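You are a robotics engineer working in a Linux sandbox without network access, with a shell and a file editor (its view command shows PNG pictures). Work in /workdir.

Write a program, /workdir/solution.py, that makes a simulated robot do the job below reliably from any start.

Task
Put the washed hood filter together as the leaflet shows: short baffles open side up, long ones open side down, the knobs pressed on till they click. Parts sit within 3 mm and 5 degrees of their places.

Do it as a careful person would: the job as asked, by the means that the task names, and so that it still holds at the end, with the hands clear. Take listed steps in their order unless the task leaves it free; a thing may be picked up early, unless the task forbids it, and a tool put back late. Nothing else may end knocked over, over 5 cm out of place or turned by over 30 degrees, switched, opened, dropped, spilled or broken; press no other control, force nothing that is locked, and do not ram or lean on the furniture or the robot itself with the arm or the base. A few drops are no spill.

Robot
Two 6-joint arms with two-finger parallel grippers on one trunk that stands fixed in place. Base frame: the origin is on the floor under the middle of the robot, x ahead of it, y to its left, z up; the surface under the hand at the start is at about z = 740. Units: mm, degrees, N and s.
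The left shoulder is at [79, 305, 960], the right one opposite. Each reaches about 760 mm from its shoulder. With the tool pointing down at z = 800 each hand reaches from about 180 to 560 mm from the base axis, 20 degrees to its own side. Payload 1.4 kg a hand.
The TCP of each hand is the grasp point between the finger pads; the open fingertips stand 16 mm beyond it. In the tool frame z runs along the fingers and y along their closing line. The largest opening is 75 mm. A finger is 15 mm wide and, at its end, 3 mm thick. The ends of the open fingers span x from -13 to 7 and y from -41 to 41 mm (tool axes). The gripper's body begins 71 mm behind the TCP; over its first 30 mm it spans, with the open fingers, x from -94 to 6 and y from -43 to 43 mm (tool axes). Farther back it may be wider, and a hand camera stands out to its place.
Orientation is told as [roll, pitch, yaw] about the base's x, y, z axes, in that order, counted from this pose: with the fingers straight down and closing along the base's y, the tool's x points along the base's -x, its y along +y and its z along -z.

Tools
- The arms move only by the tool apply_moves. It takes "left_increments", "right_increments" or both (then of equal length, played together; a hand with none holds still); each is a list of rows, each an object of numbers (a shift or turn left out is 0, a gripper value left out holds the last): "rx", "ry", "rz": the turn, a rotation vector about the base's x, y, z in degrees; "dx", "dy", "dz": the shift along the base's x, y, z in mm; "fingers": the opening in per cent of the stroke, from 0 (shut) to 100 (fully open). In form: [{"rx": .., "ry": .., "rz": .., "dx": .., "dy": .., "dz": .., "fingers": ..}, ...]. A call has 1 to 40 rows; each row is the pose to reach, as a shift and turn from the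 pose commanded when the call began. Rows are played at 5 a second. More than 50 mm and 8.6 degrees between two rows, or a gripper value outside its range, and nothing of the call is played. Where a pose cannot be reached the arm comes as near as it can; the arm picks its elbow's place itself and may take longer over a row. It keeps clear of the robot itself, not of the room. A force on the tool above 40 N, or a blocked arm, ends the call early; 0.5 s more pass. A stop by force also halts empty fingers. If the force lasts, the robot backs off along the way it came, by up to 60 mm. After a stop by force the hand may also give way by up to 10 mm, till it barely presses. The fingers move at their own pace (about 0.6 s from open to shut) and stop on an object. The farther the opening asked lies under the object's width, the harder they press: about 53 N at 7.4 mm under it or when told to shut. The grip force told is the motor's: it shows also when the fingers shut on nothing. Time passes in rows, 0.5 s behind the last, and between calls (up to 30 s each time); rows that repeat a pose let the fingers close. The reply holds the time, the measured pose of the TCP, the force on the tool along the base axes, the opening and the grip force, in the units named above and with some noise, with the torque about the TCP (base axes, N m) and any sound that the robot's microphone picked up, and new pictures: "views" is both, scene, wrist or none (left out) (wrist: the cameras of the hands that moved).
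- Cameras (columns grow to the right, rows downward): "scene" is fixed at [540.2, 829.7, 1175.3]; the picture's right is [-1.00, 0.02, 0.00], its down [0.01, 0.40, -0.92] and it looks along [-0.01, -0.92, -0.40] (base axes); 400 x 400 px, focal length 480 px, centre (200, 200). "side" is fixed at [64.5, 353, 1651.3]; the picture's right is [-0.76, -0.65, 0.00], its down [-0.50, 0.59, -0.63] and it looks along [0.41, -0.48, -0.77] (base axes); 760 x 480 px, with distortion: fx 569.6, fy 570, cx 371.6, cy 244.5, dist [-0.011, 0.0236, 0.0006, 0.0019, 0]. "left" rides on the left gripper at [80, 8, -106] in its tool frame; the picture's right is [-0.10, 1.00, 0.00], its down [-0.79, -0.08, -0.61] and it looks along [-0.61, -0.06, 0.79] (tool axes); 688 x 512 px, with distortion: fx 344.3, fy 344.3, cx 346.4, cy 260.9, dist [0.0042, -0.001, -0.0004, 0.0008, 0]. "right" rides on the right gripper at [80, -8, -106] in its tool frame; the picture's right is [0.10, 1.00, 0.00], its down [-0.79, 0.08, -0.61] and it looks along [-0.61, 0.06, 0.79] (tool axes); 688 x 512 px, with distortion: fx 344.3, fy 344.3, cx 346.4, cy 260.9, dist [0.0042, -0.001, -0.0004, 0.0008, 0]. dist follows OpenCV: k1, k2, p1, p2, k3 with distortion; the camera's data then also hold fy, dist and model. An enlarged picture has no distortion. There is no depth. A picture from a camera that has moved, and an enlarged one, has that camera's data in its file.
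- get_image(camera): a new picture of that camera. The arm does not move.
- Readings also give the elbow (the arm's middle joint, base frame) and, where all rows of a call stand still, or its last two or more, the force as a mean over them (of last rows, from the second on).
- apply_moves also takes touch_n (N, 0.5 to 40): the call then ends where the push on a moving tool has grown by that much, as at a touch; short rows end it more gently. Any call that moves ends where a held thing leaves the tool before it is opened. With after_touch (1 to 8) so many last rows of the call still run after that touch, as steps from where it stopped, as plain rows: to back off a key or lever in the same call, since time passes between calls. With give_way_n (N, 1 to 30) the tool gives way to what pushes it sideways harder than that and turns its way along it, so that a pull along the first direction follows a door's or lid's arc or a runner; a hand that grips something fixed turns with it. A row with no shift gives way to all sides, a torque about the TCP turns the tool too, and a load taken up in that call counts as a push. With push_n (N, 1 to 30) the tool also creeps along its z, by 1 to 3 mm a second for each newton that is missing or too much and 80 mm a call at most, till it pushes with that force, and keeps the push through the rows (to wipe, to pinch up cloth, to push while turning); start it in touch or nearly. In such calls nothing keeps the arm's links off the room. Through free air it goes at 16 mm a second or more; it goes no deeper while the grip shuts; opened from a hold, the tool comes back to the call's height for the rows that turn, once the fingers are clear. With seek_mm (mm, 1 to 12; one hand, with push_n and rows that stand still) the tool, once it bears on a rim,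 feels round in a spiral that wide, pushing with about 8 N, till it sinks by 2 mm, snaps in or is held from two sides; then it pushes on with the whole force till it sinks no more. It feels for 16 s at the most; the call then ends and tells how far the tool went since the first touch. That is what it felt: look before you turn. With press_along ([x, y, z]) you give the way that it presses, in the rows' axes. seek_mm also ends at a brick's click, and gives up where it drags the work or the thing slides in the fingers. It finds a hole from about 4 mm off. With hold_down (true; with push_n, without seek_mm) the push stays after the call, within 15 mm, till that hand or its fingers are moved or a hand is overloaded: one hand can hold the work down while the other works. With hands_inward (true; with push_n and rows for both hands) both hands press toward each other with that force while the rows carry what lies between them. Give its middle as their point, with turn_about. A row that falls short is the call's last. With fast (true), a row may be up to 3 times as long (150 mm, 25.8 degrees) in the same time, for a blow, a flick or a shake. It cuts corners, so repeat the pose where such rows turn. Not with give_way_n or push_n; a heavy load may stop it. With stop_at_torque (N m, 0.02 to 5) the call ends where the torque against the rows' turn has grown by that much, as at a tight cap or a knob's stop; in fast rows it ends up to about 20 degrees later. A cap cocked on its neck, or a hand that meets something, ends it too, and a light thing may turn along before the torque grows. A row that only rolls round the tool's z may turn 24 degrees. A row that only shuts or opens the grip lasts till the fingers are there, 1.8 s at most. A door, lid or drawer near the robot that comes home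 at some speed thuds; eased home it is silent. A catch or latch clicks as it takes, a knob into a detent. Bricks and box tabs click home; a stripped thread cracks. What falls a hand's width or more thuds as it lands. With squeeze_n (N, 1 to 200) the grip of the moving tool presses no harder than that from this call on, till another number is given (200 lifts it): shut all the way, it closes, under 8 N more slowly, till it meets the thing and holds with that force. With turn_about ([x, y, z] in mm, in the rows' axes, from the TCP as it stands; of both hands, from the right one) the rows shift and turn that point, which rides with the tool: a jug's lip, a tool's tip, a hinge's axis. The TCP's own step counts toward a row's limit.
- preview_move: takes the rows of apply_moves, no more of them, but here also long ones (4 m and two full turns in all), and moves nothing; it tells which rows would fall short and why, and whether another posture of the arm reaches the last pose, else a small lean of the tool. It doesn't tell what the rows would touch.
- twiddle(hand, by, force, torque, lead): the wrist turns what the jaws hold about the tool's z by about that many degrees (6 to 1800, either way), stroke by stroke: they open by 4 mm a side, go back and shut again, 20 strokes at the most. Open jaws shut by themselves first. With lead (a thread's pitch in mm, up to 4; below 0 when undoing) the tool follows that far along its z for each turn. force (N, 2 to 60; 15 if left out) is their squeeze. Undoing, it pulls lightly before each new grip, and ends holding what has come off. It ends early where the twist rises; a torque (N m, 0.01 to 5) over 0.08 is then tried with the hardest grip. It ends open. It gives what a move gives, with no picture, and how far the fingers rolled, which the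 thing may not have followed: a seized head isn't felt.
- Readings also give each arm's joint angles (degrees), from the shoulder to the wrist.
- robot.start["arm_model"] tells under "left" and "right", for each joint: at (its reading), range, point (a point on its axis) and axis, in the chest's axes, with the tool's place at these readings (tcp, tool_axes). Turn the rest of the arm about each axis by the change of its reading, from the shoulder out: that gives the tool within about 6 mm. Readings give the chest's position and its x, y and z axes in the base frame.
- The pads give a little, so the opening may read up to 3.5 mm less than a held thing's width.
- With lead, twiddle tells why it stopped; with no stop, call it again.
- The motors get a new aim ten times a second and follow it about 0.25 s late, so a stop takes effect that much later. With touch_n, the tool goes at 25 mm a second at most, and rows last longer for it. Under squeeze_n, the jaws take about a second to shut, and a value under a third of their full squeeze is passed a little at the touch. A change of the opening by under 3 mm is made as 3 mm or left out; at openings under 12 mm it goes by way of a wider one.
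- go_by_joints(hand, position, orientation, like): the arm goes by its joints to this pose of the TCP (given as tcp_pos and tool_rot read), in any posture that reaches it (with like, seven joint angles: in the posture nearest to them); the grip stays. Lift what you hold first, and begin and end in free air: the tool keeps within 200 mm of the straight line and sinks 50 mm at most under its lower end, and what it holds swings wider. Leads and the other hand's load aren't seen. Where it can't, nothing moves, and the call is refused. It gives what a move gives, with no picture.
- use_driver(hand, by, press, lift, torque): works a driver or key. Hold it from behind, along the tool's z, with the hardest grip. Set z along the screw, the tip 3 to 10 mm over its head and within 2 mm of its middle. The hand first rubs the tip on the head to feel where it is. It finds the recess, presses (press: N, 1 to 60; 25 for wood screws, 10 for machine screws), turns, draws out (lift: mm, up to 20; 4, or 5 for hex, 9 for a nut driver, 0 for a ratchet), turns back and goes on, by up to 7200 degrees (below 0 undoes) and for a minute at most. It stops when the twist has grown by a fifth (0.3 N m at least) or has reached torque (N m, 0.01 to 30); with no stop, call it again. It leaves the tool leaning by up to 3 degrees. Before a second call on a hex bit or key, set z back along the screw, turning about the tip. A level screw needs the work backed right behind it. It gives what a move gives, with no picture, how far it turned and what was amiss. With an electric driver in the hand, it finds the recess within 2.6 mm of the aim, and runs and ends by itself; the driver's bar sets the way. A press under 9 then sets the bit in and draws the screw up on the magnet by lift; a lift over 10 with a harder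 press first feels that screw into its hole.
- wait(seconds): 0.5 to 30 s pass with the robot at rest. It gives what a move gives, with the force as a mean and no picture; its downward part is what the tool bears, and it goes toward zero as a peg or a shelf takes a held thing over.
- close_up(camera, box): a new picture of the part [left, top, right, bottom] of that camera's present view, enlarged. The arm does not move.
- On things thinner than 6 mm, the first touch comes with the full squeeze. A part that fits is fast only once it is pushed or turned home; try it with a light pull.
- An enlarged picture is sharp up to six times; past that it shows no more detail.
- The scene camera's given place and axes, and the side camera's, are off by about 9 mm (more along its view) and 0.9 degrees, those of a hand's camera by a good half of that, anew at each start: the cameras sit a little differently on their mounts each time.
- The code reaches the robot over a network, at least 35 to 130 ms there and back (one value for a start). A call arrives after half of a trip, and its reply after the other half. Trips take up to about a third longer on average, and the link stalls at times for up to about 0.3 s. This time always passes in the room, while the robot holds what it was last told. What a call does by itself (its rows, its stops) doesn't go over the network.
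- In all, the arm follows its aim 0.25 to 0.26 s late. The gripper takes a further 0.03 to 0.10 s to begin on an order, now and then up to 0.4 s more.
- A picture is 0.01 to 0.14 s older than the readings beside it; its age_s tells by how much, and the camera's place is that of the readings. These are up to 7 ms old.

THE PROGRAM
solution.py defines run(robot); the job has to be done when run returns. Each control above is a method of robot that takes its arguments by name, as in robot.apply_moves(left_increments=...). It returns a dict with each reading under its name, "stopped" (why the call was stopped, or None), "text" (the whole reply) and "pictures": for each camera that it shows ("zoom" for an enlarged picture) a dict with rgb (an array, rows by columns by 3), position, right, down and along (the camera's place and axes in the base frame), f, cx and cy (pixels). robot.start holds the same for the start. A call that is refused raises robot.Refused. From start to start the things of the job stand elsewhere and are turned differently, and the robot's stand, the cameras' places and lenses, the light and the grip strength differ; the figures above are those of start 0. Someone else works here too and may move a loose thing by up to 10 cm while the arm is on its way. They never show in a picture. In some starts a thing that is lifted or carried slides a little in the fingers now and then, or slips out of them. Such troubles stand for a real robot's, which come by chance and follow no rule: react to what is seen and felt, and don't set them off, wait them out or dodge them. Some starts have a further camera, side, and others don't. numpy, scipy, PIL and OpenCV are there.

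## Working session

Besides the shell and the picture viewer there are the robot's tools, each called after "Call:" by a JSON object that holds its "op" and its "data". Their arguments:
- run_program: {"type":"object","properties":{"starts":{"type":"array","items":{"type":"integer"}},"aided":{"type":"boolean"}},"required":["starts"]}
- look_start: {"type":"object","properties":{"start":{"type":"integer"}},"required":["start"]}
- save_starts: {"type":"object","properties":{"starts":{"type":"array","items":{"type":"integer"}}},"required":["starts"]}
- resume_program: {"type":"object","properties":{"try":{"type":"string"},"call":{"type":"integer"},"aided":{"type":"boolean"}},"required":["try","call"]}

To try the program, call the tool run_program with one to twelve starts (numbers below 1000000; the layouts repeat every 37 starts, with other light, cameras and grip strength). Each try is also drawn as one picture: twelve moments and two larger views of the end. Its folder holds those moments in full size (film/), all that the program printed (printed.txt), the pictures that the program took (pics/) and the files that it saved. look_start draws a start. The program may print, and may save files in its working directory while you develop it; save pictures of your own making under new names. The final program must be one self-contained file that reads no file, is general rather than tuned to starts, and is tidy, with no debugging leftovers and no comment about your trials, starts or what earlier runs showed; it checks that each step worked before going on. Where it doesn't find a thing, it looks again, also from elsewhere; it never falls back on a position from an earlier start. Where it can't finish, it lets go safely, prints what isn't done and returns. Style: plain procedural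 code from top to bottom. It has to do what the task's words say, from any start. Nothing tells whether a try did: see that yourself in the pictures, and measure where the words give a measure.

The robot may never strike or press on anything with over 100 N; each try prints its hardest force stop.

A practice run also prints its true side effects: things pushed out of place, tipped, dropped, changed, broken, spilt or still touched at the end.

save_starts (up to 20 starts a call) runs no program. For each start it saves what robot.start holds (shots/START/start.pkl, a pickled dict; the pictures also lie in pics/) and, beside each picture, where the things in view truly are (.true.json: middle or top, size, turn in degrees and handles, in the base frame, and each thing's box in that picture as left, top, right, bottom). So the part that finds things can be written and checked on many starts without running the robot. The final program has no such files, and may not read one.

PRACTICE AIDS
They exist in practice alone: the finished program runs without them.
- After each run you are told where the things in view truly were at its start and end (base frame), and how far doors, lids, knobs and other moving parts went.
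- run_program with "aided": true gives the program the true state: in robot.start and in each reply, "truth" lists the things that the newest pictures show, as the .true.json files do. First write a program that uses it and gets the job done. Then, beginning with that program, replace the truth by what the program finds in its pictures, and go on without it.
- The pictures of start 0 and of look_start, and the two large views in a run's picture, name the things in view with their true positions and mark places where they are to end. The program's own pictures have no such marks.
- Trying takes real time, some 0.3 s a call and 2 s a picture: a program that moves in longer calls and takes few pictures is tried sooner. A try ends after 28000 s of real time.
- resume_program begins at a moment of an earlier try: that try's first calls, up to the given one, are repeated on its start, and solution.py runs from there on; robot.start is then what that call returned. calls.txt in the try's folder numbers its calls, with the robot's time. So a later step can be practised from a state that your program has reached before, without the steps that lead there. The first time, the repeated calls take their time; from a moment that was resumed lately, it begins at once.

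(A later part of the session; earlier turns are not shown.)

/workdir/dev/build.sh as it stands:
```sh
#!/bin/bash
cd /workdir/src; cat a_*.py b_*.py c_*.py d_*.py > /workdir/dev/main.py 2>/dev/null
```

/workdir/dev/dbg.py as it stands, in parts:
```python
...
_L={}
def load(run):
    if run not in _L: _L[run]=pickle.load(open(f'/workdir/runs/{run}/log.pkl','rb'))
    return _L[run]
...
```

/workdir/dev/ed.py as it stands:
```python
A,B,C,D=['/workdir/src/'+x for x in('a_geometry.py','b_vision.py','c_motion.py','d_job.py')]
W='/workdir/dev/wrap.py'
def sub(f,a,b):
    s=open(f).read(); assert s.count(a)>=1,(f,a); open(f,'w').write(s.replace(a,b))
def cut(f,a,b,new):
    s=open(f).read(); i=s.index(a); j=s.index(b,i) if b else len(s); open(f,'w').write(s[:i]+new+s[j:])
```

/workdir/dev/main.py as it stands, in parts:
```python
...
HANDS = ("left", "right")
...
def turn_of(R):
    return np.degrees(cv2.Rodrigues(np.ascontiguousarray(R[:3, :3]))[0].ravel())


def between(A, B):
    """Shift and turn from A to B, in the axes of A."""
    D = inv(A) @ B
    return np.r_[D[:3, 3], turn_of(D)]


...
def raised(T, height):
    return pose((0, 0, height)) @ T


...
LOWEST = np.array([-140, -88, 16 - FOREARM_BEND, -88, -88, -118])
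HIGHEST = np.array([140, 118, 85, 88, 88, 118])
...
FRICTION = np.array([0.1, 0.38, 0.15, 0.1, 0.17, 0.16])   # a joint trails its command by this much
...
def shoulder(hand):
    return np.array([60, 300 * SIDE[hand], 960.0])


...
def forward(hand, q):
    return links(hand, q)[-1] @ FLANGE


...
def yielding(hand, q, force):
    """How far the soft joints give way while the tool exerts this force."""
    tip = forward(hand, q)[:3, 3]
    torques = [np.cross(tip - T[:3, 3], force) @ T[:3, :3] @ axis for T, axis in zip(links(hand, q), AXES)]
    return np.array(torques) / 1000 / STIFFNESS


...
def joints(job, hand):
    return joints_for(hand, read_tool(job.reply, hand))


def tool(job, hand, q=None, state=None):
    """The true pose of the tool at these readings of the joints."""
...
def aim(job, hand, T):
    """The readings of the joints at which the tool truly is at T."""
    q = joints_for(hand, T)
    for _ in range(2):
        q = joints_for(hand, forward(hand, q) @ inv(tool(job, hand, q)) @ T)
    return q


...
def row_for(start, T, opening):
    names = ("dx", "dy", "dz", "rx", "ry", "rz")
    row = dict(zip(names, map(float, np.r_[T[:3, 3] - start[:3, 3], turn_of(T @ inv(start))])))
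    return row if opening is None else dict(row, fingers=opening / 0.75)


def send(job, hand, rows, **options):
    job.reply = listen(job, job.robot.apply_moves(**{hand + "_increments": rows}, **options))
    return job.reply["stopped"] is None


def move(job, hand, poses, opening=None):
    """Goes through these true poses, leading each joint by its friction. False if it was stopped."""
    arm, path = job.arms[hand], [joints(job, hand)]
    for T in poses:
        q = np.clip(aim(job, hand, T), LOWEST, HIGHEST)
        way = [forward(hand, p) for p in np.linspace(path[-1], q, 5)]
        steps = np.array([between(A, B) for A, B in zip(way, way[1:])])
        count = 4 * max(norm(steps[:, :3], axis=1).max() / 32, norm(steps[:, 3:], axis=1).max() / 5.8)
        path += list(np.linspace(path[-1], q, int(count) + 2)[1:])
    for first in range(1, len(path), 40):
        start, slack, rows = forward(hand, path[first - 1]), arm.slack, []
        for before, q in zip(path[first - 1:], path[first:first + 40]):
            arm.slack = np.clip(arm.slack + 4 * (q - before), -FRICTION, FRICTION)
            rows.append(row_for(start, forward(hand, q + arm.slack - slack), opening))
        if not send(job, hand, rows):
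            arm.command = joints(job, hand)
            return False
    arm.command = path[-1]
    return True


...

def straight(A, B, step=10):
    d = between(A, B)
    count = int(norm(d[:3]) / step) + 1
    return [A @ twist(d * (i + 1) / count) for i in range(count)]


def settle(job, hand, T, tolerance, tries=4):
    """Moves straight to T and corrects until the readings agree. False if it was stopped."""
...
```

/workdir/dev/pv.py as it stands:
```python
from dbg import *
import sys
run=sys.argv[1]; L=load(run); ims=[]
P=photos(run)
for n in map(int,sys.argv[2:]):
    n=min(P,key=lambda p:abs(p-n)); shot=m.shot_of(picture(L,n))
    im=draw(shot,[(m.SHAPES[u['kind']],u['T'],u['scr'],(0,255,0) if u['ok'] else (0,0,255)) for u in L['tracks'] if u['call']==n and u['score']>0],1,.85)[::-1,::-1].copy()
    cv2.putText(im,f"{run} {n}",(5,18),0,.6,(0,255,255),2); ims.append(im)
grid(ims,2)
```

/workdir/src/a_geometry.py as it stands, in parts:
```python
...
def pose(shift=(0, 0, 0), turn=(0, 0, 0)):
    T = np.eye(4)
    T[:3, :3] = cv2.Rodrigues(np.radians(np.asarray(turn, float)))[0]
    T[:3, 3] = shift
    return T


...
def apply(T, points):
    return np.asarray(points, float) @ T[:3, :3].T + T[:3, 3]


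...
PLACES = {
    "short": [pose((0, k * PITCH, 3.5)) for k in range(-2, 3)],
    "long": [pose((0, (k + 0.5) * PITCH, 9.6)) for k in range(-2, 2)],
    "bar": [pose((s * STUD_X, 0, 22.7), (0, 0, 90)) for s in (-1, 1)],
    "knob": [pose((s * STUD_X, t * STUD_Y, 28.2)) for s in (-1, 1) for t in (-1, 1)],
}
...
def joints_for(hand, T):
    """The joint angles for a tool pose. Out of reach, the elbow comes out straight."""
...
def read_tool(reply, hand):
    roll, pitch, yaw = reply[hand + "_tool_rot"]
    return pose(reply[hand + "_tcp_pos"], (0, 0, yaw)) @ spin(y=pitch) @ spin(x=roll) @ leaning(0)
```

```bash
cd /workdir/dev; cat > k3.py <<'E'
from dbg import *
import dbg,sys,tr
for run in sys.argv[1:]:
    L=load(run); print('==',run)
    lines=open(f'/workdir/runs/{run}/trace.txt').read().splitlines()
    for i,l in enumerate(lines):
        if 'pressed' in l:
            j=max(k for k in range(i) if ' lined ' in lines[k]); n=int(lines[j].split()[0])
            t=[t for t in L['tracks'] if t['call']<=n and t['kind']=='knob' and t['held']][-1]; n=t['call']
            T=L['calls'][n][2]['truth']; f=[x for x in T if x['name']=='filter frame']
            if not f: continue
            f=f[0]; est=m.inv(t['frame'])@t['world']; 
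            k=min((x for x in T if 'knob' in x['name']),key=lambda x:m.norm(np.array(x['centre'])-t['world'][:3,3]))
            F=m.pose((*f['centre'][:2],744),(0,0,f['yaw']+90)); tp=m.apply(m.inv(F),k['centre'])-[0,0,9.9]
            P=min(m.PLACES['knob'],key=lambda P:m.norm(P[:3,3]-tp))[:3,3]
            r=L['calls'][n-1][2]; r=r if 'left_tcp_pos' in r else L['calls'][n-2][2]; z=m.read_tool(r,t['held'])[:3,2]
            print(n,t['held'][0],P[:2],'lean',int(np.degrees(np.arccos(-z[2]))),'az',int(np.degrees(np.arctan2(z[1],z[0]))),'true',(tp-P).round(1),'est',(est[:3,3]-P).round(1),'tilt',k['tilt'],l.split('pressed')[1][:28])
    dbg._L.clear()
E
python k3.py 013_start7 013_start9 013_start8 011_start4 011_start5
```

```text
== 013_start7
399 l [ 88.7 132.2] lean 51 az -28 true [ 0.7  0.3 14.9] est [-0.3  0.3 15.3] tilt 1  False [ 0.4  0.2 10.2] F=[-
411 l [ 88.7 132.2] lean 52 az -28 true [ 0.7  0.3 15.9] est [-0.1  0.4 16.1] tilt 2  False [ 4.1 -1.7 10.8] F=[2
424 l [ 88.7 132.2] lean 52 az -28 true [-0.1 -0.9 16.9] est [-1.1 -0.3 16.5] tilt 2  False [-0.3 -3.   8.5] F=[-
446 l [ 88.7 132.2] lean 52 az -28 true [ 1.8 -0.5 13.9] est [ 0.8 -0.4 13.8] tilt 2  False [ 3.9 -0.1 10.5] F=[-
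458 l [ 88.7 132.2] lean 52 az -28 true [ 1.2 -2.7 14.9] est [ 0.4 -2.3 15.8] tilt 2  False [ 4.9 -1.9 10.1] F=[3
472 l [ 88.7 132.2] lean 52 az -28 true [ 0.7  0.3 12.9] est [-0.8  1.  13.7] tilt 1  False [4.9 3.1 9.5] F=[-9.9
492 l [ 88.7 132.2] lean 52 az -27 true [ 1.8 -0.5 13.9] est [ 0.   0.4 13.6] tilt 2  False [0.2 0.  9.5] F=[9.6,
519 l [ 88.7 132.2] lean 55 az -42 true [ 2.2 -2.5 13.9] est [ 0.4 -0.9 14.7] tilt 1  False [ 7.8 -0.6 10.4] F=[6
530 l [ 88.7 132.2] lean 55 az -42 true [ 1.  -1.7 18.9] est [ 0.4 -0.3 18.7] tilt 2  False [1.2 3.3 9.3] F=[7.7,
538 l [ 88.7 132.2] lean 55 az -42 true [-1.1 -1.1 17.9] est [-2.3  0.7 18.2] tilt 2  False [ 7.3 -0.2  9.3] F=[-
558 l [ 88.7 132.2] lean 55 az -42 true [ 1.  -1.7 12.9] est [ 0.8  0.  13.7] tilt 2  False [-0.5 -1.7  8.7] F=[5
571 l [ 88.7 132.2] lean 55 az -42 true [ 0.3 -2.9 13.9] est [-0.2 -1.6 13.7] tilt 2  False [ 1.1 -0.1  8.6] F=[-
583 l [ 88.7 132.2] lean 55 az -42 true [-0.1 -0.9 16.9] est [-0.8  0.6 16. ] tilt 2  False [1.5 0.2 8.3] F=[-9.6
595 l [ 88.7 132.2] lean 56 az -42 true [ 1.  -1.7 18.9] est [ 0.2 -0.5 18.3] tilt 1  False [ 1.  -0.7  8.6] F=[-
621 l [ 88.7 132.2] lean 54 az -27 true [ 2.  -1.5 15.9] est [-1.   0.1 15.6] tilt 1  False [ 6.6 -3.4 10.4] F=[1
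639 l [ 88.7 132.2] lean 54 az -27 true [ 2.  -1.5 12.9] est [-0.4  0.2 13.9] tilt 1  False [ 7.  -2.3 10.2] F=[-
651 l [ 88.7 132.2] lean 54 az -27 true [ 3.  -1.3 15.9] est [-0.8  0.6 16.6] tilt 1  False [0.6 0.7 8.8] F=[-5.2
666 l [ 88.7 132.2] lean 54 az -27 true [ 3.2 -2.3 16.9] est [ 1.   0.2 17.1] tilt 2  False [10.3 -2.6  1.6] F=[0
683 l [ 88.7 132.2] lean 54 az -27 true [ 2.2 -2.5 11.9] est [-0.6 -1.5 12.6] tilt 2  False [ 4.7 -4.5 10.5] F=[-
706 l [ 88.7 132.2] lean 54 az -27 true [ 3.6  0.9 12.9] est [ 0.5  1.9 14.3] tilt 2  False [9.2 0.7 0.8] F=[-11.
721 l [ 88.7 132.2] lean 54 az -26 true [ 2.  -1.5 12.9] est [-1.   0.1 13.4] tilt 3  False [8.7 1.6 2.9] F=[8.1,
== 013_start9
491 l [ 88.7 132.2] lean 35 az -12 true [ 1.3 -0.2 13.9] est [ 0.6 -0.3 15.7] tilt 2  False [ 0.4 -1.  10.8] F=[4
503 l [ 88.7 132.2] lean 35 az -11 true [ 1.3 -0.2 14.9] est [ 0.4 -0.7 16.3] tilt 2  False [-2.1 -2.3  7.3] F=[1
518 l [ 88.7 132.2] lean 36 az -12 true [ 0.3 -0.2 12.9] est [-0.5 -0.6 14.2] tilt 2  False [-0.8 -1.1  8.8] F=[-
535 l [ 88.7 132.2] lean 35 az -12 true [ 2.3 -0.2 12.9] est [ 0.7  0.3 14.1] tilt 2  False [ 8.4 -2.5 15.9] F=[-
547 l [ 88.7 132.2] lean 36 az -12 true [ 1.3 -1.2 13.9] est [-0.2 -1.3 15.6] tilt 2  False [ 6.  -1.3 11.5] F=[8
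558 l [ 88.7 132.2] lean 36 az -12 true [ 1.3  0.8 13.9] est [-0.5  1.2 16.1] tilt 2  False [ 4.8 -0.7 10.3] F=[-
569 l [ 88.7 132.2] lean 36 az -12 true [ 0.3 -0.2 14.9] est [-0.8  0.5 16.4] tilt 2  False [ 4.4 -3.2 10.9] F=[2
== 013_start8
476 l [ 88.7 132.2] lean 43 az -12 true [-2.4  0.3 16.9] est [ 0.6  0.2 16.8] tilt 2  True [ 2.1 -0.5  0.2] F=[-2
499 r [-88.7 132.2] lean 43 az 47 true [-1.1 -2.6 17.9] est [ 0.7  0.3 16.6] tilt 3  True [0.1 4.8 0.6] F=[8.1, 
522 r [  88.7 -132.2] lean 47 az 31 true [-1.  -1.4 16.9] est [ 0.7 -0.8 17.5] tilt 2  True [0.  1.7 1.8] F=[1.9, 
544 r [ -88.7 -132.2] lean 15 az 33 true [-1.6 -0.2 15.9] est [-0.4  0.6 16.1] tilt 1  True [ 1.8 -0.1  2. ] F=[6.
== 011_start4
303 l [ 88.7 132.2] lean 35 az -16 true [-1.7 -0.2 17.9] est [ 0.7  0.5 16.3] tilt 0  True [ 4.4  0.1 -9.5] F=[-1
332 r [-88.7 132.2] lean 29 az 53 true [ 0.3  0.4 17.9] est [ 0.2  1.  17.8] tilt 2  True [2.4 1.1 0.6] F=[-0.5,
361 r [  88.7 -132.2] lean 37 az 25 true [ 0.9  0.3 13.9] est [ 0.3 -0.2 14.3] tilt 2  True [ 0.2 -0.4  0.9] F=[0.
384 r [ -88.7 -132.2] lean 17 az 24 true [-0.4  1.3 13.9] est [-0.3  0.4 14.3] tilt 1  True [-0.4  1.2 -2.9] F=[-9
== 011_start5
409 l [ 88.7 132.2] lean 47 az -15 true [-1.4 -1.7 15.9] est [-0.6 -0.8 15.6] tilt 2  True [18.9 -5.4 -0.9] F=[-0
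430 r [-88.7 132.2] lean 47 az 41 true [-0.3 -1.7 16.9] est [ 0.7  0.1 16.1] tilt 2  True [ 27.6  24.  -30.4] F=
460 r [  88.7 -132.2] lean 52 az 26 true [ 0.3  0.2 14.9] est [ 1.  -0.3 16. ] tilt 3  True [ 27.6  11.5 -10.5] F=
487 r [ -88.7 -132.2] lean 21 az 33 true [ 0.8 -0.6 13.9] est [ 0.  -0.3 15.1] tilt 1  True [ 1.8  1.2 -3.7] F=[-1
```

```bash
cd /workdir/dev; cat > e2.py <<'E'
from ed import *
cut(C,'def move(job','def straight(','''def move(job, hand, poses, opening=None, force=None):
    """Goes through these true poses, leading each joint by its friction. False if it was stopped.

    In touch with something, the command lies so far beyond the poses that the tool exerts the given force.
    """
    arm = job.arms[hand]
    path = [joints(job, hand) if force is None else arm.command]
    for T in poses:
        q = aim(job, hand, T)
        q = np.clip(q if force is None else q + yielding(hand, q, force), LOWEST, HIGHEST)
        way = [forward(hand, p) for p in np.linspace(path[-1], q, 5)]
        steps = np.array([between(A, B) for A, B in zip(way, way[1:])])
        count = 4 * max(norm(steps[:, :3], axis=1).max() / 32, norm(steps[:, 3:], axis=1).max() / 5.8)
        path += list(np.linspace(path[-1], q, int(count) + 2)[1:])
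    for first in range(1, len(path), 40):
        start, slack, rows = forward(hand, path[first - 1]), arm.slack, []
        for before, q in zip(path[first - 1:], path[first:first + 40]):
            arm.slack = np.clip(arm.slack + 4 * (q - before), -FRICTION, FRICTION)
            rows.append(row_for(start, forward(hand, q + arm.slack - slack), opening))
        if not send(job, hand, rows):
            arm.command = joints(job, hand)
            return False
    arm.command = path[-1]
    return True


def bear_down(job, hand, newtons):
    """Presses straight down where the tool is; with no newtons, takes all pressure off."""
    move(job, hand, [tool(job, hand)], force=(0, 0, -newtons))


''')
E
python e2.py; ./build.sh; cat > exp_seek.py <<'E'
import sys; sys.path.insert(0,'/workdir/dev')
import main as m, numpy as np, pickle
from main import *
np.set_printoptions(precision=1,suppress=True,linewidth=200)
def run(robot):
    r=robot.wait(seconds=1)
    hand=min(m.HANDS,key=lambda h:r[h+'_tcp_pos'][2])
    job=Record(robot=robot,reply=r,heard='',state=np.zeros(60),things=[],arms={h:Record(slot=np.arange(30)+30*i,slack=np.zeros(6),command=None) for i,h in enumerate(HANDS)})
    T0=raised(tool(job,hand),-11.5); out=np.r_[(T0[:3,3]-shoulder(hand))[:2],0]; out/=norm(out); side=np.cross((0,0,1),out)
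    rel=lambda:np.array([out,side,(0,0,1)])@(tool(job,hand)-T0)[:3,3]
    def B(T):
        s=''
        for i,(a,b) in enumerate(((-3,0),(5,0),(-5,1.5),(5,-1.5),(-5,-1.5),(5,3),(-5,3),(5,-3),(-5,-3))):
            high=tool(job,hand)[2,3]-T[2,3]-(1.5 if i==0 else 0)
            move(job,hand,straight(tool(job,hand),pose(a*out+b*side+(0,0,high))@T,2.5),force=(0,0,-4)); s+=str(rel())
            if tool(job,hand)[2,3]-T[2,3]<4.5: return True,s
        return False,s
    def A(T):
        move(job,hand,[raised(tool(job,hand),-1.5)],force=(0,0,-3)); s=str(rel())
        q=joints(job,hand); d=(forward(hand,q+yielding(hand,q,(0,0,-1)))-forward(hand,q))[:3,3]; d/=norm(d)
        send(job,hand,[{'dz':0.}]*5,seek_mm=4,push_n=8,press_along=[float(x) for x in d]); s+=str(rel())+str(turn_of(tool(job,hand)@inv(T0)))+str(job.reply['stopped'])[25:70]
        send(job,hand,[{'dz':0.}]); job.arms[hand].command=joints(job,hand)
        return tool(job,hand)[2,3]-T[2,3]<4.5,s
    for name,f in (('B',B),('A',A)):
      for a,b in ((0,0),(2.5,0),(-2.5,0),(0,2),(0,-2),(2,2),(-2,-2),(-2,2),(2,-2)):
        T=pose(a*out+b*side)@T0
        move(job,hand,straight(tool(job,hand),raised(T,17),5)); settle(job,hand,pose(-3*out*(name=='B'))@raised(T,11.5),1,3); t=job.reply['t']
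        ok,s=f(T); print(name,a,b,ok,round(job.reply['t']-t),s.replace('  ',' '),job.heard,flush=True)
        bear_down(job,hand,0)
        if job.heard: return
        move(job,hand,straight(tool(job,hand),raised(tool(job,hand),14),5))
E
cp exp_seek.py ../solution.py; sed -n '/ 399 /,/ 404 /p' ../runs/013_start7/trace.txt | cut -c1-100
```

```text
 399      #266 l frame0 ok 0.77 [-0.1 -1.2 -0.1  0.4 -0.1 -0.1]
 399      #267 l knob13* ok 0.66 [ 0.1 -0.3 -0.1  0.5  0.5 -0. ]
 399    lined True [ 0.   0.3  1.5  0.4  0.6 -0. ] sd [0.4 0.7 0.2 0.6 0.7 0. ]
 402     settle n=3 [-0.1  0.2 -1. ]
 404     bear [ 0  0 -4] [-0.3 -0.3 -0.4] F=[3.2, -0.9, 4.1]
```

Call:
{"op": "resume_program", "data": {"try": "013_start7", "call": 402}}

```text
start 7: the program ran to its end; ended at 785 s after 104 calls; force stops 0; side effects: filter knob0 is still touched; picture: runs/014_start7/film.png
truly, at the start (base frame, mm): filter frame middle [592.0, 51.0, 763.0], turned -101.0 degrees; short baffle middle [386.0, 398.0, 750.0], turned 6.0 degrees; short baffle middle [448.0, 407.0, 750.0], turned 4.0 degrees; short baffle middle [511.0, 409.0, 750.0], turned 6.0 degrees; short baffle middle [574.0, 418.0, 750.0], turned 4.0 degrees; short baffle middle [637.0, 420.0, 750.0], turned 6.0 degrees; long baffle middle [433.0, -319.0, 750.0], turned 2.0 degrees; long baffle middle [495.0, -311.0, 750.0], turned 4.0 degrees; long baffle middle [558.0, -312.0, 750.0], turned 2.0 degrees; long baffle middle [621.0, -304.0, 750.0], turned 4.0 degrees; clamp bar middle [350.0, 39.0, 762.0], turned -88.0 degrees; clamp bar middle [398.0, 41.0, 762.0], turned -88.0 degrees; black snap knob middle [365.0, -240.0, 754.0], turned -87.0 degrees; black snap knob middle [368.0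, -293.0, 754.0], turned -87.0 degrees; black snap knob middle [371.0, -347.0, 754.0], turned -87.0 degrees; black snap knob middle [374.0, -401.0, 754.0], turned -87.0 degrees
truly, at the end (base frame, mm): filter frame middle [593.0, 52.0, 763.0], turned -101.0 degrees; short baffle middle [574.0, -50.0, 754.0], turned -101.0 degrees; short baffle middle [583.0, 1.0, 754.0], turned -101.0 degrees; short baffle middle [592.0, 51.0, 754.0], turned -101.0 degrees; short baffle middle [602.0, 103.0, 754.0], turned -101.0 degrees; short baffle middle [612.0, 154.0, 754.0], turned -101.0 degrees; long baffle middle [608.0, 129.0, 760.0], turned 79.0 degrees; long baffle middle [597.0, 77.0, 760.0], turned 79.0 degrees; long baffle middle [588.0, 26.0, 760.0], turned 79.0 degrees; long baffle middle [579.0, -25.0, 760.0], turned 80.0 degrees; clamp bar middle [680.0, 35.0, 785.0], turned -101.0 degrees; clamp bar middle [506.0, 68.0, 785.0], turned -100.0 degrees; black snap knob middle [704.0, 165.0, 784.0], turned -57.0 degrees; black snap knob middle [368.0, -293.0, 754.0], turned -87.0 degrees; black snap knob middle [371.0, -347.0, 754.0], turned -87.0 degrees; black snap knob middle [374.0, -401.0, 754.0], turned -87.0 degrees
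B 0 0 True 1 [-3.2 0.2 3.7] 
B 2.5 0 False 11 [ 0.6 -1.  9.5][ 7. -0.4 9.7][ 3.9 1. 10.5][ 5.8 -2.  9.5][ 4.1 -0.5 10.5][5.9 0.2 9. ][ 4.  1.8 10.3][ 6.4 -1.8 9.9][ 3.8 -0.7 10.4] 
B -2.5 0 True 4 [-4.9 1.2 9.1][-1.9 2.4 7.1][-3.1 2.9 3.1] 
B 0 2 True 1 [-2.3 1.5 2. ] 
B 0 -2 True 5 [-0.5 0.1 8.9][ 6.6 -2.7 9.5][ 4.7 -1.  5. ][ 5.9 -3.8 1. ] 
B 2 2 True 2 [ 0.8 3.2 10. ][7.3 1.6 0.9] 
B -2 -2 True 4 [-4.6 -1.3 9.3][-2.7 -0.4 8.6][-4.5 1.3 2.4] 
B -2 2 True 2 [-4.6 4.5 5.5][-3.1 2.2 1.9] 
B 2 -2 True 2 [ 1.1 -0.8 9.2][ 6.2 -2.9 0.9] 
A 0 0 True 18 [ 1.9 1.6 10.4][7.7 0.4 6.3][ -3.9 -16.3 -1.1]nd): the arm was blocked; the commanded pose  
A 2.5 0 True 22 [4. 1. 9.6][9.7 2.1 6. ][ -2.6 -15.2 -0.2]nd): the arm was blocked; the commanded pose  
A -2.5 0 True 21 [-3.1 2.7 2.5][-6.7 8.9 -1.9][ -2.9 -11.  -4.6] 
A 0 2 True 17 [-0.4 -0.2 8.8][-2.8 4.6 1.2][-3.5 -9.3 -1.5]nd): the arm was blocked; the commanded pose  heard: snap
```

```bash
cd /workdir; cat runs/014_start7/printed.txt | cut -c1-260
```

```text
B 0 0 True 1 [-3.2 0.2 3.7] 
B 2.5 0 False 11 [ 0.6 -1.  9.5][ 7. -0.4 9.7][ 3.9 1. 10.5][ 5.8 -2.  9.5][ 4.1 -0.5 10.5][5.9 0.2 9. ][ 4.  1.8 10.3][ 6.4 -1.8 9.9][ 3.8 -0.7 10.4] 
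B -2.5 0 True 4 [-4.9 1.2 9.1][-1.9 2.4 7.1][-3.1 2.9 3.1] 
B 0 2 True 1 [-2.3 1.5 2. ] 
B 0 -2 True 5 [-0.5 0.1 8.9][ 6.6 -2.7 9.5][ 4.7 -1.  5. ][ 5.9 -3.8 1. ] 
B 2 2 True 2 [ 0.8 3.2 10. ][7.3 1.6 0.9] 
B -2 -2 True 4 [-4.6 -1.3 9.3][-2.7 -0.4 8.6][-4.5 1.3 2.4] 
B -2 2 True 2 [-4.6 4.5 5.5][-3.1 2.2 1.9] 
B 2 -2 True 2 [ 1.1 -0.8 9.2][ 6.2 -2.9 0.9] 
A 0 0 True 18 [ 1.9 1.6 10.4][7.7 0.4 6.3][ -3.9 -16.3 -1.1]nd): the arm was blocked; the commanded pose  
A 2.5 0 True 22 [4. 1. 9.6][9.7 2.1 6. ][ -2.6 -15.2 -0.2]nd): the arm was blocked; the commanded pose  
A -2.5 0 True 21 [-3.1 2.7 2.5][-6.7 8.9 -1.9][ -2.9 -11.  -4.6] 
A 0 2 True 17 [-0.4 -0.2 8.8][-2.8 4.6 1.2][-3.5 -9.3 -1.5]nd): the arm was blocked; the commanded pose  heard: snap
```

```bash
cd /workdir; awk '/FILL bar/{p=1} p' runs/013_start0/trace.txt | grep -v "settle" | grep -v " ok " | cut -c1-170 | head -70; grep -E "SEARCH|FOUND|STOP|REVIEW" runs/013_start0/trace.txt | cut -c1-170
```

```text
 455 FILL bar [88.7  0.  22.7] t=642
 455  pick right bar10 at [369.  -51.7 744.1] up=1.00 g=[ 1.2 -4.6 38.6] z=[-1.7  6.6 -7.3] price 1.6
 462   picked True w=5.2
 462  put_in bar10 to [88.7  0.  22.7] final=True
 474    lined True [ 0.6  0.1 -1.1  0.1  0.1  0.1] sd [0.4 0.2 0.5 0.2 0.3 0.2]
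 475    lowered True [0.1 0.1 1.6] F=[-1.8, -1.4, -0.3]
 479   put [ 88.8  -0.7  23.3   2.8  -3.1 -90.2] lost=False holder=frame
 479 FILL bar [-88.7   0.   22.7] t=675
 479  pick right bar11 at [416.9 -47.6 744. ] up=1.00 g=[ 1.2 -3.2 39.6] z=[-1.7  4.6 -8.7] price 0.7
 486   picked True w=5.2
 486  put_in bar11 to [-88.7   0.   22.7] final=True
 505    lined True [-0.6  0.2  0.7 -0.  -0.   0.1] sd [0.3 0.1 0.3 0.1 0.2 0.1]
 507     bear [0 0 0] [ 0.7 -0.4  0.2] F=[1.1, 0.6, -1.3]
 507    lowered False [ 8.5  3.6 15.7] F=[1.1, 0.6, -1.3]
 517    lined True [ 1.  -0.6  3.3 -0.3 -0.2 -0. ] sd [0.3 0.1 0.3 0.2 0.2 0.1]
 519     bear [0 0 0] [0.5 0.1 0.4] F=[-2.8, -2.5, 1.9]
 519    lowered False [ 8.3  3.  13.5] F=[-2.8, -2.5, 1.9]
 522      #347 r bar11* NO 0.26 [ 0.2 -0.4  2.6  1.7  0.2 -0.5]
 526      #351 r bar11* NO 0.26 [ 1.1  0.1  2.6  1.8 -0.2 -0.6]
 526      #352 l bar11* NO 0.38 [ 3.3  1.7 -3.2 -1.3  0.3  0.4]
 528      #356 l bar11* NO 0.31 [ 0.5 -0.9 -0.5  0.3  0.1 -0. ]
 532      #360 l bar11* NO 0.23 [1.  0.2 0.1 0.3 0.8 0.2]
 536      #364 l bar11* NO 0.20 [ 3.6  3.5 -2.5 -0.   0.4  0.1]
 540      #368 l bar11* NO 0.25 [ 2.2  1.2 -1.4  0.2  0.4 -0.1]
 540    lined True [ 0.2 -0.1  0.3  0.1 -0.  -0. ] sd [0.6 0.3 1.1 0.2 0.8 0.2]
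 541    lowered True [-0.6 -1.3  0.4] F=[-0.8, -0.7, -0.9]
 544      #370 l bar11 NO 0.39 [-6.  -8.4  3.   1.7  1.3  0.4]
 545   put [-88.7  -0.   22.7   0.   -0.  -90. ] lost=True holder=None
 545  SEARCH bar11 near [479.7 -21.6 766.6]
 547   FOUND True [482.6 -21.8 769.6   1.4  -4.4 -85.5]
 547  pick right bar11 at [482.6 -21.8 769.6] up=1.00 g=[ 1.2 -3.2 39.6] z=[-1.7  4.6 -8.7] price 0.7
 555   picked True w=5.2
 555  put_in bar11 to [-88.7   0.   22.7] final=True
 558      #380 l bar11* NO 0.40 [ 1.6 -0.1  3.6  0.4  0.1  0.3]
 562      #384 l bar11* NO 0.41 [-8.8 -5.5  7.4  0.1 -0.4 -0.2]
 566    lined True [ 0.8  0.2  2.4 -0.1  0.1 -0.4] sd [0.5 0.2 0.4 0.2 0.3 0.1]
 568     bear [ 0.   0.  -2.5] [-0.  -0.7 -1.1] F=[1.1, 0.3, 2.0]
 569     bear [0 0 0] [0.5 0.6 0.7] F=[4.0, 3.5, -0.2]
 570     bear [0 0 0] [ 0.1 -0.4 -0.4] F=[-1.7, -1.2, -0.9]
 570    lowered False [4.6 1.4 7.8] F=[-1.7, -1.2, -0.9]
 573      #391 r bar11* NO 0.49 [ 3.2 -2.9  0.7 -0.1  1.9 -0.1]
 573      #392 l bar11* NO 0.38 [12.5  6.6 -6.6 -0.7 -1.3  0.9]
 575      #396 l bar11* NO 0.31 [0.8 1.5 2.2 0.3 2.9 0.4]
 579      #400 l bar11* NO 0.30 [-8.8 -4.7  5.2 -0.   1.1 -0.3]
 583      #404 l bar11* NO 0.32 [-4.5 -1.8  2.5 -0.   1.1 -0.2]
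 583    lined True [-0.6  0.2  2.4 -0.  -0.2  0.1] sd [0.7 0.2 1.1 0.2 1.  0.1]
 585     bear [ 0.   0.  -2.5] [ 1.3 -0.  -0.8] F=[-7.4, -4.1, 3.0]
 586     bear [0 0 0] [ 1.5 -0.8  0.6] F=[-0.4, -0.1, -1.3]
 587     bear [0 0 0] [ 0.8 -0.2 -0.4] F=[-4.5, -3.3, 0.3]
 587    lowered False [ 7.  -0.   7.8] F=[-4.5, -3.3, 0.3]
 590      #408 l bar11* NO 0.26 [ 7.5  5.2 -6.2 -0.4 -0.3  0. ]
 593      #412 l bar11* NO 0.30 [-5.7 -2.4  3.2 -0.   0.2 -0.3]
 597      #416 l bar11* NO 0.33 [-0.2  0.2  1.1  0.   0.2 -0.1]
 597    lined True [-0.1  0.   1.1 -0.3  0.2  0.1] sd [0.5 0.1 0.8 0.2 0.7 0.1]
 599     bear [ 0.   0.  -2.5] [ 0.9 -0.2 -0.3] F=[-1.1, -0.8, 2.0]
 600     bear [0 0 0] [0.3 0.2 0.4] F=[-3.4, -4.6, 0.9]
 601     bear [0 0 0] [ 0.2 -0.   0.3] F=[0.7, 0.0, -0.2]
 601    lowered False [4.4 2.3 8.6] F=[0.7, 0.0, -0.2]
 604      #420 l bar11* NO 0.30 [ 4.3  3.9 -1.7 -0.3  0.6  0. ]
 608      #424 l bar11* NO 0.30 [ 4.3  1.1 -3.3 -0.1 -1.3 -0. ]
 612      #428 l bar11* NO 0.33 [ 3.4  0.2 -2.3  0.1 -1.4  0. ]
 616      #432 l bar11* NO 0.28 [-3.1 -1.5  2.9 -0.1  0.5 -0.1]
 620      #436 l bar11* NO 0.31 [-1.5 -0.5  2.8  0.   0.6 -0.1]
 620    lined True [ 0.7  0.6 -1.3 -0.1  0.1  0. ] sd [0.5 0.1 0.7 0.2 0.6 0.1]
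 622     bear [ 0.   0.  -2.5] [ 1.  -0.8  0.1] F=[1.4, 0.9, 0.4]
 623     bear [0 0 0] [0.8 0.1 0.8] F=[6.1, 5.2, -0.8]
 624     bear [0 0 0] [ 0.   0.  -0.9] F=[-1.1, -1.4, -1.5]
 624    lowered False [ 4.8 -1.   7.9] F=[-1.1, -1.4, -1.5]
 627      #440 l bar11* NO 0.29 [ 7.3  4.1 -6.  -0.2 -1.5 -0. ]
 631      #444 l bar11* NO 0.34 [ 0.7 -0.4 -0.6  0.  -1.4 -0.1]
   0  SEARCH frame0 near [550  40]
   3   FOUND True [592.1 -56.4 744.    0.    0.    1.6]
 118    STOP stopped in row 6 (left hand): the arm was blocked; the commanded pose is now the measured one
 122    STOP stopped in row 4 (left hand): the arm was blocked; the commanded pose is now the measured one
 124  SEARCH frame0 near [599.3 -62.  743.2]
 127   FOUND True [565.6 -21.6 742.7  -0.2   0.5   1.4]
 172  SEARCH short3 near [585.5 285.1 743.6]
 174   FOUND True [592.2 245.1 743.6   1.6  -1.8 -79.5]
 216    STOP stopped in row 6 (left hand): the force on the tool passed its limit at 40 N (the readings are from after the stop); the commanded pose is now the measured o
 252    STOP stopped in row 6 (left hand): the arm was blocked; the commanded pose is now the measured one
 257  SEARCH frame0 near [564.4 -24.  742.5]
 260   FOUND True [566.4 -21.3 743.1  -0.1   0.5   1.2]
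 297 REVIEW short True [-0.7  0.3  3.1] [ 0.3 -0.5 -0.4] [-1.  -0.5  1.3] [ 0.2 -0.3  3. ] [-0.5 -0.2  1.4]
 385  SEARCH long9 near [ 546.3 -408.9  744.1]
 387   FOUND True [ 548.4 -409.   745.3   -0.3    0.    76.2]
 431    STOP stopped in row 1 (right hand): the arm was blocked (hand on something outside); the commanded pose is now the measured one
 433  SEARCH long6 near [ 557.9 -408.3  743.9]
 435   FOUND True [ 559.3 -406.3  745.    -0.3    0.    78.8]
 455 REVIEW long True [0.9 0.2 0.5] [ 0.2 -0.1  0.6] [-0.  -0.2  0.6] [0.5 0.6 0.6]
 545  SEARCH bar11 near [479.7 -21.6 766.6]
 547   FOUND True [482.6 -21.8 769.6   1.4  -4.4 -85.5]
 668  SEARCH bar11 near [487.2 -20.  774.5]
 670   FOUND True [493.1 -20.6 768.    4.8  -4.8 -88.3]
 672  SEARCH bar11 near [492.7 -20.9 768.1]
 674   FOUND True [497.1 -23.  760.4   1.7  -0.2 -87.7]
```

```bash
cd /workdir; awk '$1>=96 && $1<=135 || $1>=205 && $1<=222 || $1>=245 && $1<=258 || $1>=420 && $1<=434' runs/013_start0/trace.txt | cut -c1-150; ls runs/013_start0/film
```

```text
  96     settle n=3 [-1.8 -1.3 -0.6]
  97   picked True w=0.7
  97  put_in short4 to [ 0.  -0.   3.5] final=True
  99      #85 l frame0 ok 0.55 [-0.8 -1.8  0.3  0.1 -0.  -0.1]
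  99      #86 l short4* ok 0.73 [ 4.  -0.2 -4.7 -0.7  1.6 -0.3]
  99    lined True [ 0.2  0.1  4.  -0.8  1.6 -0.4] sd [1.  0.6 0.9 0.5 0.7 0.4]
 101     bear [ 0.   0.  -2.5] [-1.1  0.4 -4.5] F=[-2.3, 1.3, 3.1]
 102     bear [0 0 0] [1.4 0.8 0.8] F=[4.3, -3.1, 0.1]
 102    lowered True [ 2.9  0.6 -1.4] F=[4.3, -3.1, 0.1]
 105      #87 l frame0 ok 0.56 [ 0.4 -0.3  0.6 -0.1 -0.2 -0. ]
 105      #88 l short4 ok 0.89 [-0.4  0.3  3.2 -1.8 -0.2  0.5]
 105   put [ 0.4  0.3  6.2 -1.4 -0.2  0.4] lost=False holder=frame
 105 FILL short [ 0.  52.1  3.5] t=211
 105  pick left short1 at [580. 289. 744.] up=1.00 g=[-31.3 -16.2  20.8] z=[ 5.7  0.  -8.2] price 6.1
 107      #89 l frame0 ok 0.65 [ 1.8  2.9 -0.1  0.2  0.   0.1]
 107      #90 l short1 ok 0.74 [-0.3  3.6 -0.2  0.5 -0.3 -0.5]
 110     settle n=3 [ 1.1  0.  -0.2]
 111      #91 l frame0 ok 0.64 [ 0.5  1.   0.4 -0.  -0.1 -0. ]
 111      #92 l short1 ok 0.72 [-0.8  0.6  0.2 -0.2 -0.1  0. ]
 113     settle n=2 [-0.5  0.1 -0.8]
 114   picked True w=0.7
 114  put_in short1 to [-0.  52.1  3.5] final=True
 116      #93 l frame0 ok 0.60 [-0.2 -1.1 -1.1  0.1  0.2 -0.1]
 116      #94 l short1* ok 0.70 [ 1.1 -0.6  0.8 -0.2 -6.8  0.2]
 118    STOP stopped in row 6 (left hand): the arm was blocked; the commanded pose is now the measured one
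 118     settle n=2 [  4.4   0.3 -17.4]
 119      #95 l frame0 NO 0.33 [ 1.2 -0.6  1.1  0.1 -0.8  0. ]
 120      #96 l frame0 ok 0.51 [ 8.2  0.1  1.8  0.1 -0.7  0.3]
 120      #97 l short1* ok 0.76 [ 1.1 -0.5 -1.3  0.1  2.1 -0.2]
 122    STOP stopped in row 4 (left hand): the arm was blocked; the commanded pose is now the measured one
 122    TEXT left hand out of reach, approached as far as the arm can: row 3 (row 3: the arm can't take that pose from this posture; short by 11.0 mm 
 122     settle n=2 [-11.8   5.3 -18.7]
 123      #98 l frame0 NO 0.17 [ 0.6 -1.3 -0.5 -0.1 -0.3 -0.6]
 124      #99 l frame0 NO 0.28 [ 8.8 11.5  0.5  0.3  0.2  1.1]
 124    lined False [-12.    6.3 -18.6   2.3   0.9  -0.1] sd [0.6 0.3 0.7 0.5 0.6 0.2]
 124  SEARCH frame0 near [599.3 -62.  743.2]
 127      #100 r frame0 ok 0.76 new
 127   FOUND True [565.6 -21.6 742.7  -0.2   0.5   1.4]
 130      #101 l frame0 ok 0.63 [ 1.  -0.5 -0.7 -0.   0.1 -0.2]
 130      #102 l short1* ok 0.71 [-0.9 -0.1  0.8 -0.1  0.3 -0.1]
 132     settle n=2 [-1.5 -0.4 -1.5]
 133      #103 l frame0 ok 0.63 [-0.  -0.5 -0.2  0.   0.  -0. ]
 133      #104 l short1* ok 0.70 [-0.6 -0.   0.5 -0.1  0.  -0.1]
 135     settle n=2 [ 0.3 -0.6  0.5]
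 206     settle n=2 [ 3.2 -1.6  3.2]
 207      #143 l frame0 ok 0.65 [-0.6 -0.2 -0.5  0.   0.1 -0.1]
 207      #144 l short3* ok 0.44 [-0.4 -0.  -0.1  0.1  0.1  0. ]
 209     settle n=2 [ 3.1 -1.5  3.2]
 210      #145 l frame0 ok 0.64 [-0.6  0.3 -0.6  0.1  0.2 -0.1]
 210      #146 l short3* ok 0.45 [ 0.5  0.  -0.3 -0.  -0.3  0.1]
 212     settle n=2 [ 3.  -1.4  2.5]
 213      #147 l frame0 ok 0.64 [-0.7  0.3 -0.4  0.   0.1 -0. ]
 213      #148 l short3* ok 0.44 [ 0.2 -0.  -0.1  0.1 -0.2 -0. ]
 215     settle n=2 [ 2.6 -0.8  1.6]
 215    lined True [ 2.7 -1.   4.4 -0.1 -0.8 -0.1] sd [0.6 0.1 0.5 0.2 0.4 0.1]
 216    STOP stopped in row 6 (left hand): the force on the tool passed its limit at 40 N (the readings are from after the stop); the commanded pose i
 217     bear [0 0 0] [-0.  -0.1 -0.1] F=[0.9, 0.4, 0.4]
 217    lowered False [ 4.4 -0.1 19.2] F=[0.9, 0.4, 0.4]
 219      #149 l frame0 NO 0.61 [ 0.  -2.1  1.9 -0.1 -0.1 -0.1]
 220      #150 l frame0 ok 0.61 [-0.  -2.1  1.8 -0.1 -0.1 -0.1]
 220      #151 l short3* ok 0.67 [-3.8  0.1  3.2  0.6 -1.2 -0.4]
 222     settle n=2 [-0.5  1.   2.5]
 245     settle n=2 [ 1.6 -3.6  6.9]
 246      #168 l frame0 ok 0.66 [-0.2  0.6 -0.5  0.2  0.   0. ]
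 246      #169 l short3* ok 0.60 [-0.1 -0.1  0.  -0.   0.  -0. ]
 248     settle n=2 [ 1.9 -3.6  6.6]
 249      #170 l frame0 ok 0.66 [-0.2  0.6 -0.9  0.2  0.1 -0. ]
 249      #171 l short3* ok 0.60 [-0.1 -0.  -0.   0.   0.  -0. ]
 251     settle n=2 [ 2.8 -3.5  6.3]
 251    lined True [ 2.6 -3.6  8.7 -0.4 -0.3 -0.1] sd [0.5 0.1 0.4 0.3 0.4 0.1]
 252    STOP stopped in row 6 (left hand): the arm was blocked; the commanded pose is now the measured one
 253     bear [0 0 0] [ 0.1 -1.   0.5] F=[-0.9, -0.3, 2.3]
 253    lowered False [ 4.9 -6.8 34.4] F=[-0.9, -0.3, 2.3]
 255      #172 l frame0 NO 0.32 [-1.1 -1.   0.5 -0.1 -0.2 -0.1]
 256      #173 l frame0 NO 0.36 [ 2.4 -1.   0.2 -0.2  0.3 -0.3]
 257      #174 l frame0 NO 0.36 [ 1.3 -1.6  0.5 -0.3  0.3 -0.8]
 257    lined False [ 4.5 -4.3 13.7 -0.9 -1.4  0. ] sd [1.1 0.3 1.1 1.  2.  0.5]
 257  SEARCH frame0 near [564.4 -24.  742.5]
 420     bear [-0.  0. -0.] [ 9.9 -1.   7.1] F=[3.7, -0.6, -0.4]
 421     bear [-0.  0. -0.] [10.8 -0.2  7.2] F=[7.7, -1.8, -0.8]
 422     bear [-2.   0.4 -0. ] [ 9.8 -0.2  6.5] F=[3.0, -0.7, 1.6]
 423     bear [-2.   0.4 -0. ] [10.9 -0.6  6.4] F=[3.9, -0.7, 1.5]
 424     bear [-3.9  0.8 -0. ] [ 9.9 -0.6  6.2] F=[3.8, -1.5, 2.6]
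 425     bear [-3.9  0.8 -0. ] [10.5 -1.2  6.4] F=[6.6, -0.9, 0.2]
 426     bear [-5.9  1.2 -0. ] [11.1  0.8  5.4] F=[-0.3, 0.0, 4.3]
 427     bear [-7.8  1.6 -0. ] [ 9.7 -0.5  5.3] F=[3.0, -0.7, 3.9]
 428     bear [-9.8  1.9 -0. ] [ 9.5 -0.7  5.4] F=[5.2, -0.3, 3.7]
 429     bear [-11.8   2.3  -0. ] [ 9.1 -0.4  4.6] F=[2.6, -0.4, 6.5]
 430     bear [-13.7   2.7  -0. ] [ 7.9 -0.3  3.9] F=[2.5, 0.2, 6.8]
 431    STOP stopped in row 1 (right hand): the arm was blocked (hand on something outside); the commanded pose is now the measured one
 431     bear [-15.7   3.1  -0. ] [14.1 -1.4  9. ] F=[0.4, 0.7, 0.0]
 432     bear [0 0 0] [-2.7  0.8 -2. ] F=[0.5, 0.0, -0.2]
 433  SEARCH long6 near [ 557.9 -408.3  743.9]
00_0s.png
01_35s.png
02_84s.png
03_118s.png
04_172s.png
05_218s.png
06_308s.png
07_380s.png
08_529s.png
09_652s.png
10_852s.png
11_926s.png
```

```bash
cd /workdir/dev; cat > rows.py <<'E'
from dbg import *
import sys
L=load(sys.argv[1])
for n in map(int,sys.argv[2:]):
    name,kw,r=L['calls'][n]
    if name!='apply_moves': print(n,name); continue
    h='left' if 'left_increments' in kw else 'right'; R=kw[h+'_increments']; w=R[-1]
    print(n,h[0],len(R),np.round([w.get(k,0) for k in('dx','dy','dz','rx','ry','rz')],1),r[h+'_tcp_pos'],r[h+'_tool_rot'],'q',m.joints_for(h,m.read_tool(r,h)).round(0),'F',r[h+'_wrist_force'],(r['stopped'] or '')[25:50])
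E
python rows.py 013_start0 115 117 118 121 122 203 205 206 208 209 214 215 216 250 251 252; python pv.py 013_start0 116 119 213 249
```

```text
115 l 29 [  -2.2 -335.9   32.8    6.4   -2.6   89.9] [548.9, -21.0, 793.1] [1.3, -32.0, 0.4] q [-37.  67. -45.  42.  20. -33.] F [-10.2, 8.7, 0.4] 
117 l 4 [-55.2  42.4 -76.8   9.5  18.9   0.5] [535.9, -6.4, 759.4] [5.8, -23.5, -1.2] q [-36.  81. -66.  59.  18. -33.] F [2.3, -1.3, 8.4] 
118 l 6 [-42.4  27.1 -39.4   5.5  10.2  -0.1] [556.8, -21.2, 773.2] [3.6, -29.3, -0.6] q [-36.  82. -71.  56.  20. -33.] F [-0.4, -0.8, 0.4] nd): the arm was blocked;
121 l 5 [-58.6  43.1 -62.1   8.2  14.7   0.6] [555.6, -22.1, 769.0] [2.2, -28.9, 0.2] q [-36.  79. -64.  52.  18. -33.] F [-3.4, 1.6, 9.2] 
122 l 5 [-56.7  43.5 -57.9   9.2  14.2   0.3] [547.3, -16.1, 770.9] [4.7, -26.8, -0.9] q [-36.  83. -73.  60.  19. -33.] F [2.7, -2.1, 3.6] nd): the arm was blocked;
203 l 1 [-4.1  1.7 -3.1  0.2  0.9  0.4] [536.2, 66.2, 778.7] [1.1, -25.6, 2.1] q [-28.  57. -22.  34.  14. -28.] F [3.3, -2.7, 1.7] 
205 l 1 [-1.7  1.2 -1.   0.4  0.8 -0.4] [536.1, 66.4, 778.6] [1.1, -25.5, 2.0] q [-28.  57. -22.  34.  13. -28.] F [-0.1, -1.0, 1.8] 
206 l 1 [-3.1  1.5 -2.4  0.4  0.9 -0.1] [535.8, 66.6, 778.8] [1.4, -25.2, 1.5] q [-28.  57. -23.  34.  13. -27.] F [-2.5, 0.9, 2.6] 
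208 l 1 [-4.5  1.7 -4.2  0.2  0.9  0.5] [535.6, 66.5, 778.8] [1.3, -25.2, 1.8] q [-28.  57. -23.  34.  13. -28.] F [1.8, -0.7, 2.2] 
209 l 1 [-2.8  1.2 -2.7  0.2  0.7 -0. ] [535.5, 66.5, 778.7] [1.4, -25.0, 1.8] q [-28.  57. -23.  35.  13. -28.] F [-5.2, 2.3, 2.8] 
214 l 1 [-2.7  1.6 -2.   0.2  0.8 -0.1] [535.0, 66.8, 777.5] [1.3, -25.0, 1.8] q [-28.  57. -23.  34.  13. -28.] F [4.9, -2.4, 3.4] 
215 l 1 [-1.5  0.4 -0.4  0.1  0.5 -0.1] [534.4, 67.3, 776.9] [1.5, -24.9, 1.5] q [-28.  57. -23.  34.  13. -27.] F [-4.5, 2.1, 4.3] 
216 l 6 [ -3.2   0.7 -27.5   0.    0.8   0.4] [536.2, 68.1, 769.6] [2.2, -25.1, 0.6] q [-28.  58. -23.  33.  14. -27.] F [0.3, -1.4, 0.5] nd): the force on the too
250 l 1 [-1.8  3.6 -6.2  0.5  0.4  0.2] [551.1, 66.5, 765.6] [1.3, -24.2, 2.7] q [-27.  63. -31.  38.  13. -28.] F [-5.3, -2.8, 23.5] 
251 l 1 [-2.3  3.4 -5.9  0.5  0.6  0.2] [551.4, 66.8, 765.3] [1.5, -23.9, 2.7] q [-27.  63. -32.  39.  13. -28.] F [-10.9, 0.9, 26.4] 
252 l 7 [ -2.7   3.2 -31.2   0.4   0.3   0.1] [553.4, 64.6, 768.0] [1.6, -23.9, 2.4] q [-27.  64. -34.  40.  13. -28.] F [2.3, -2.9, 0.7] nd): the arm was blocked;
```

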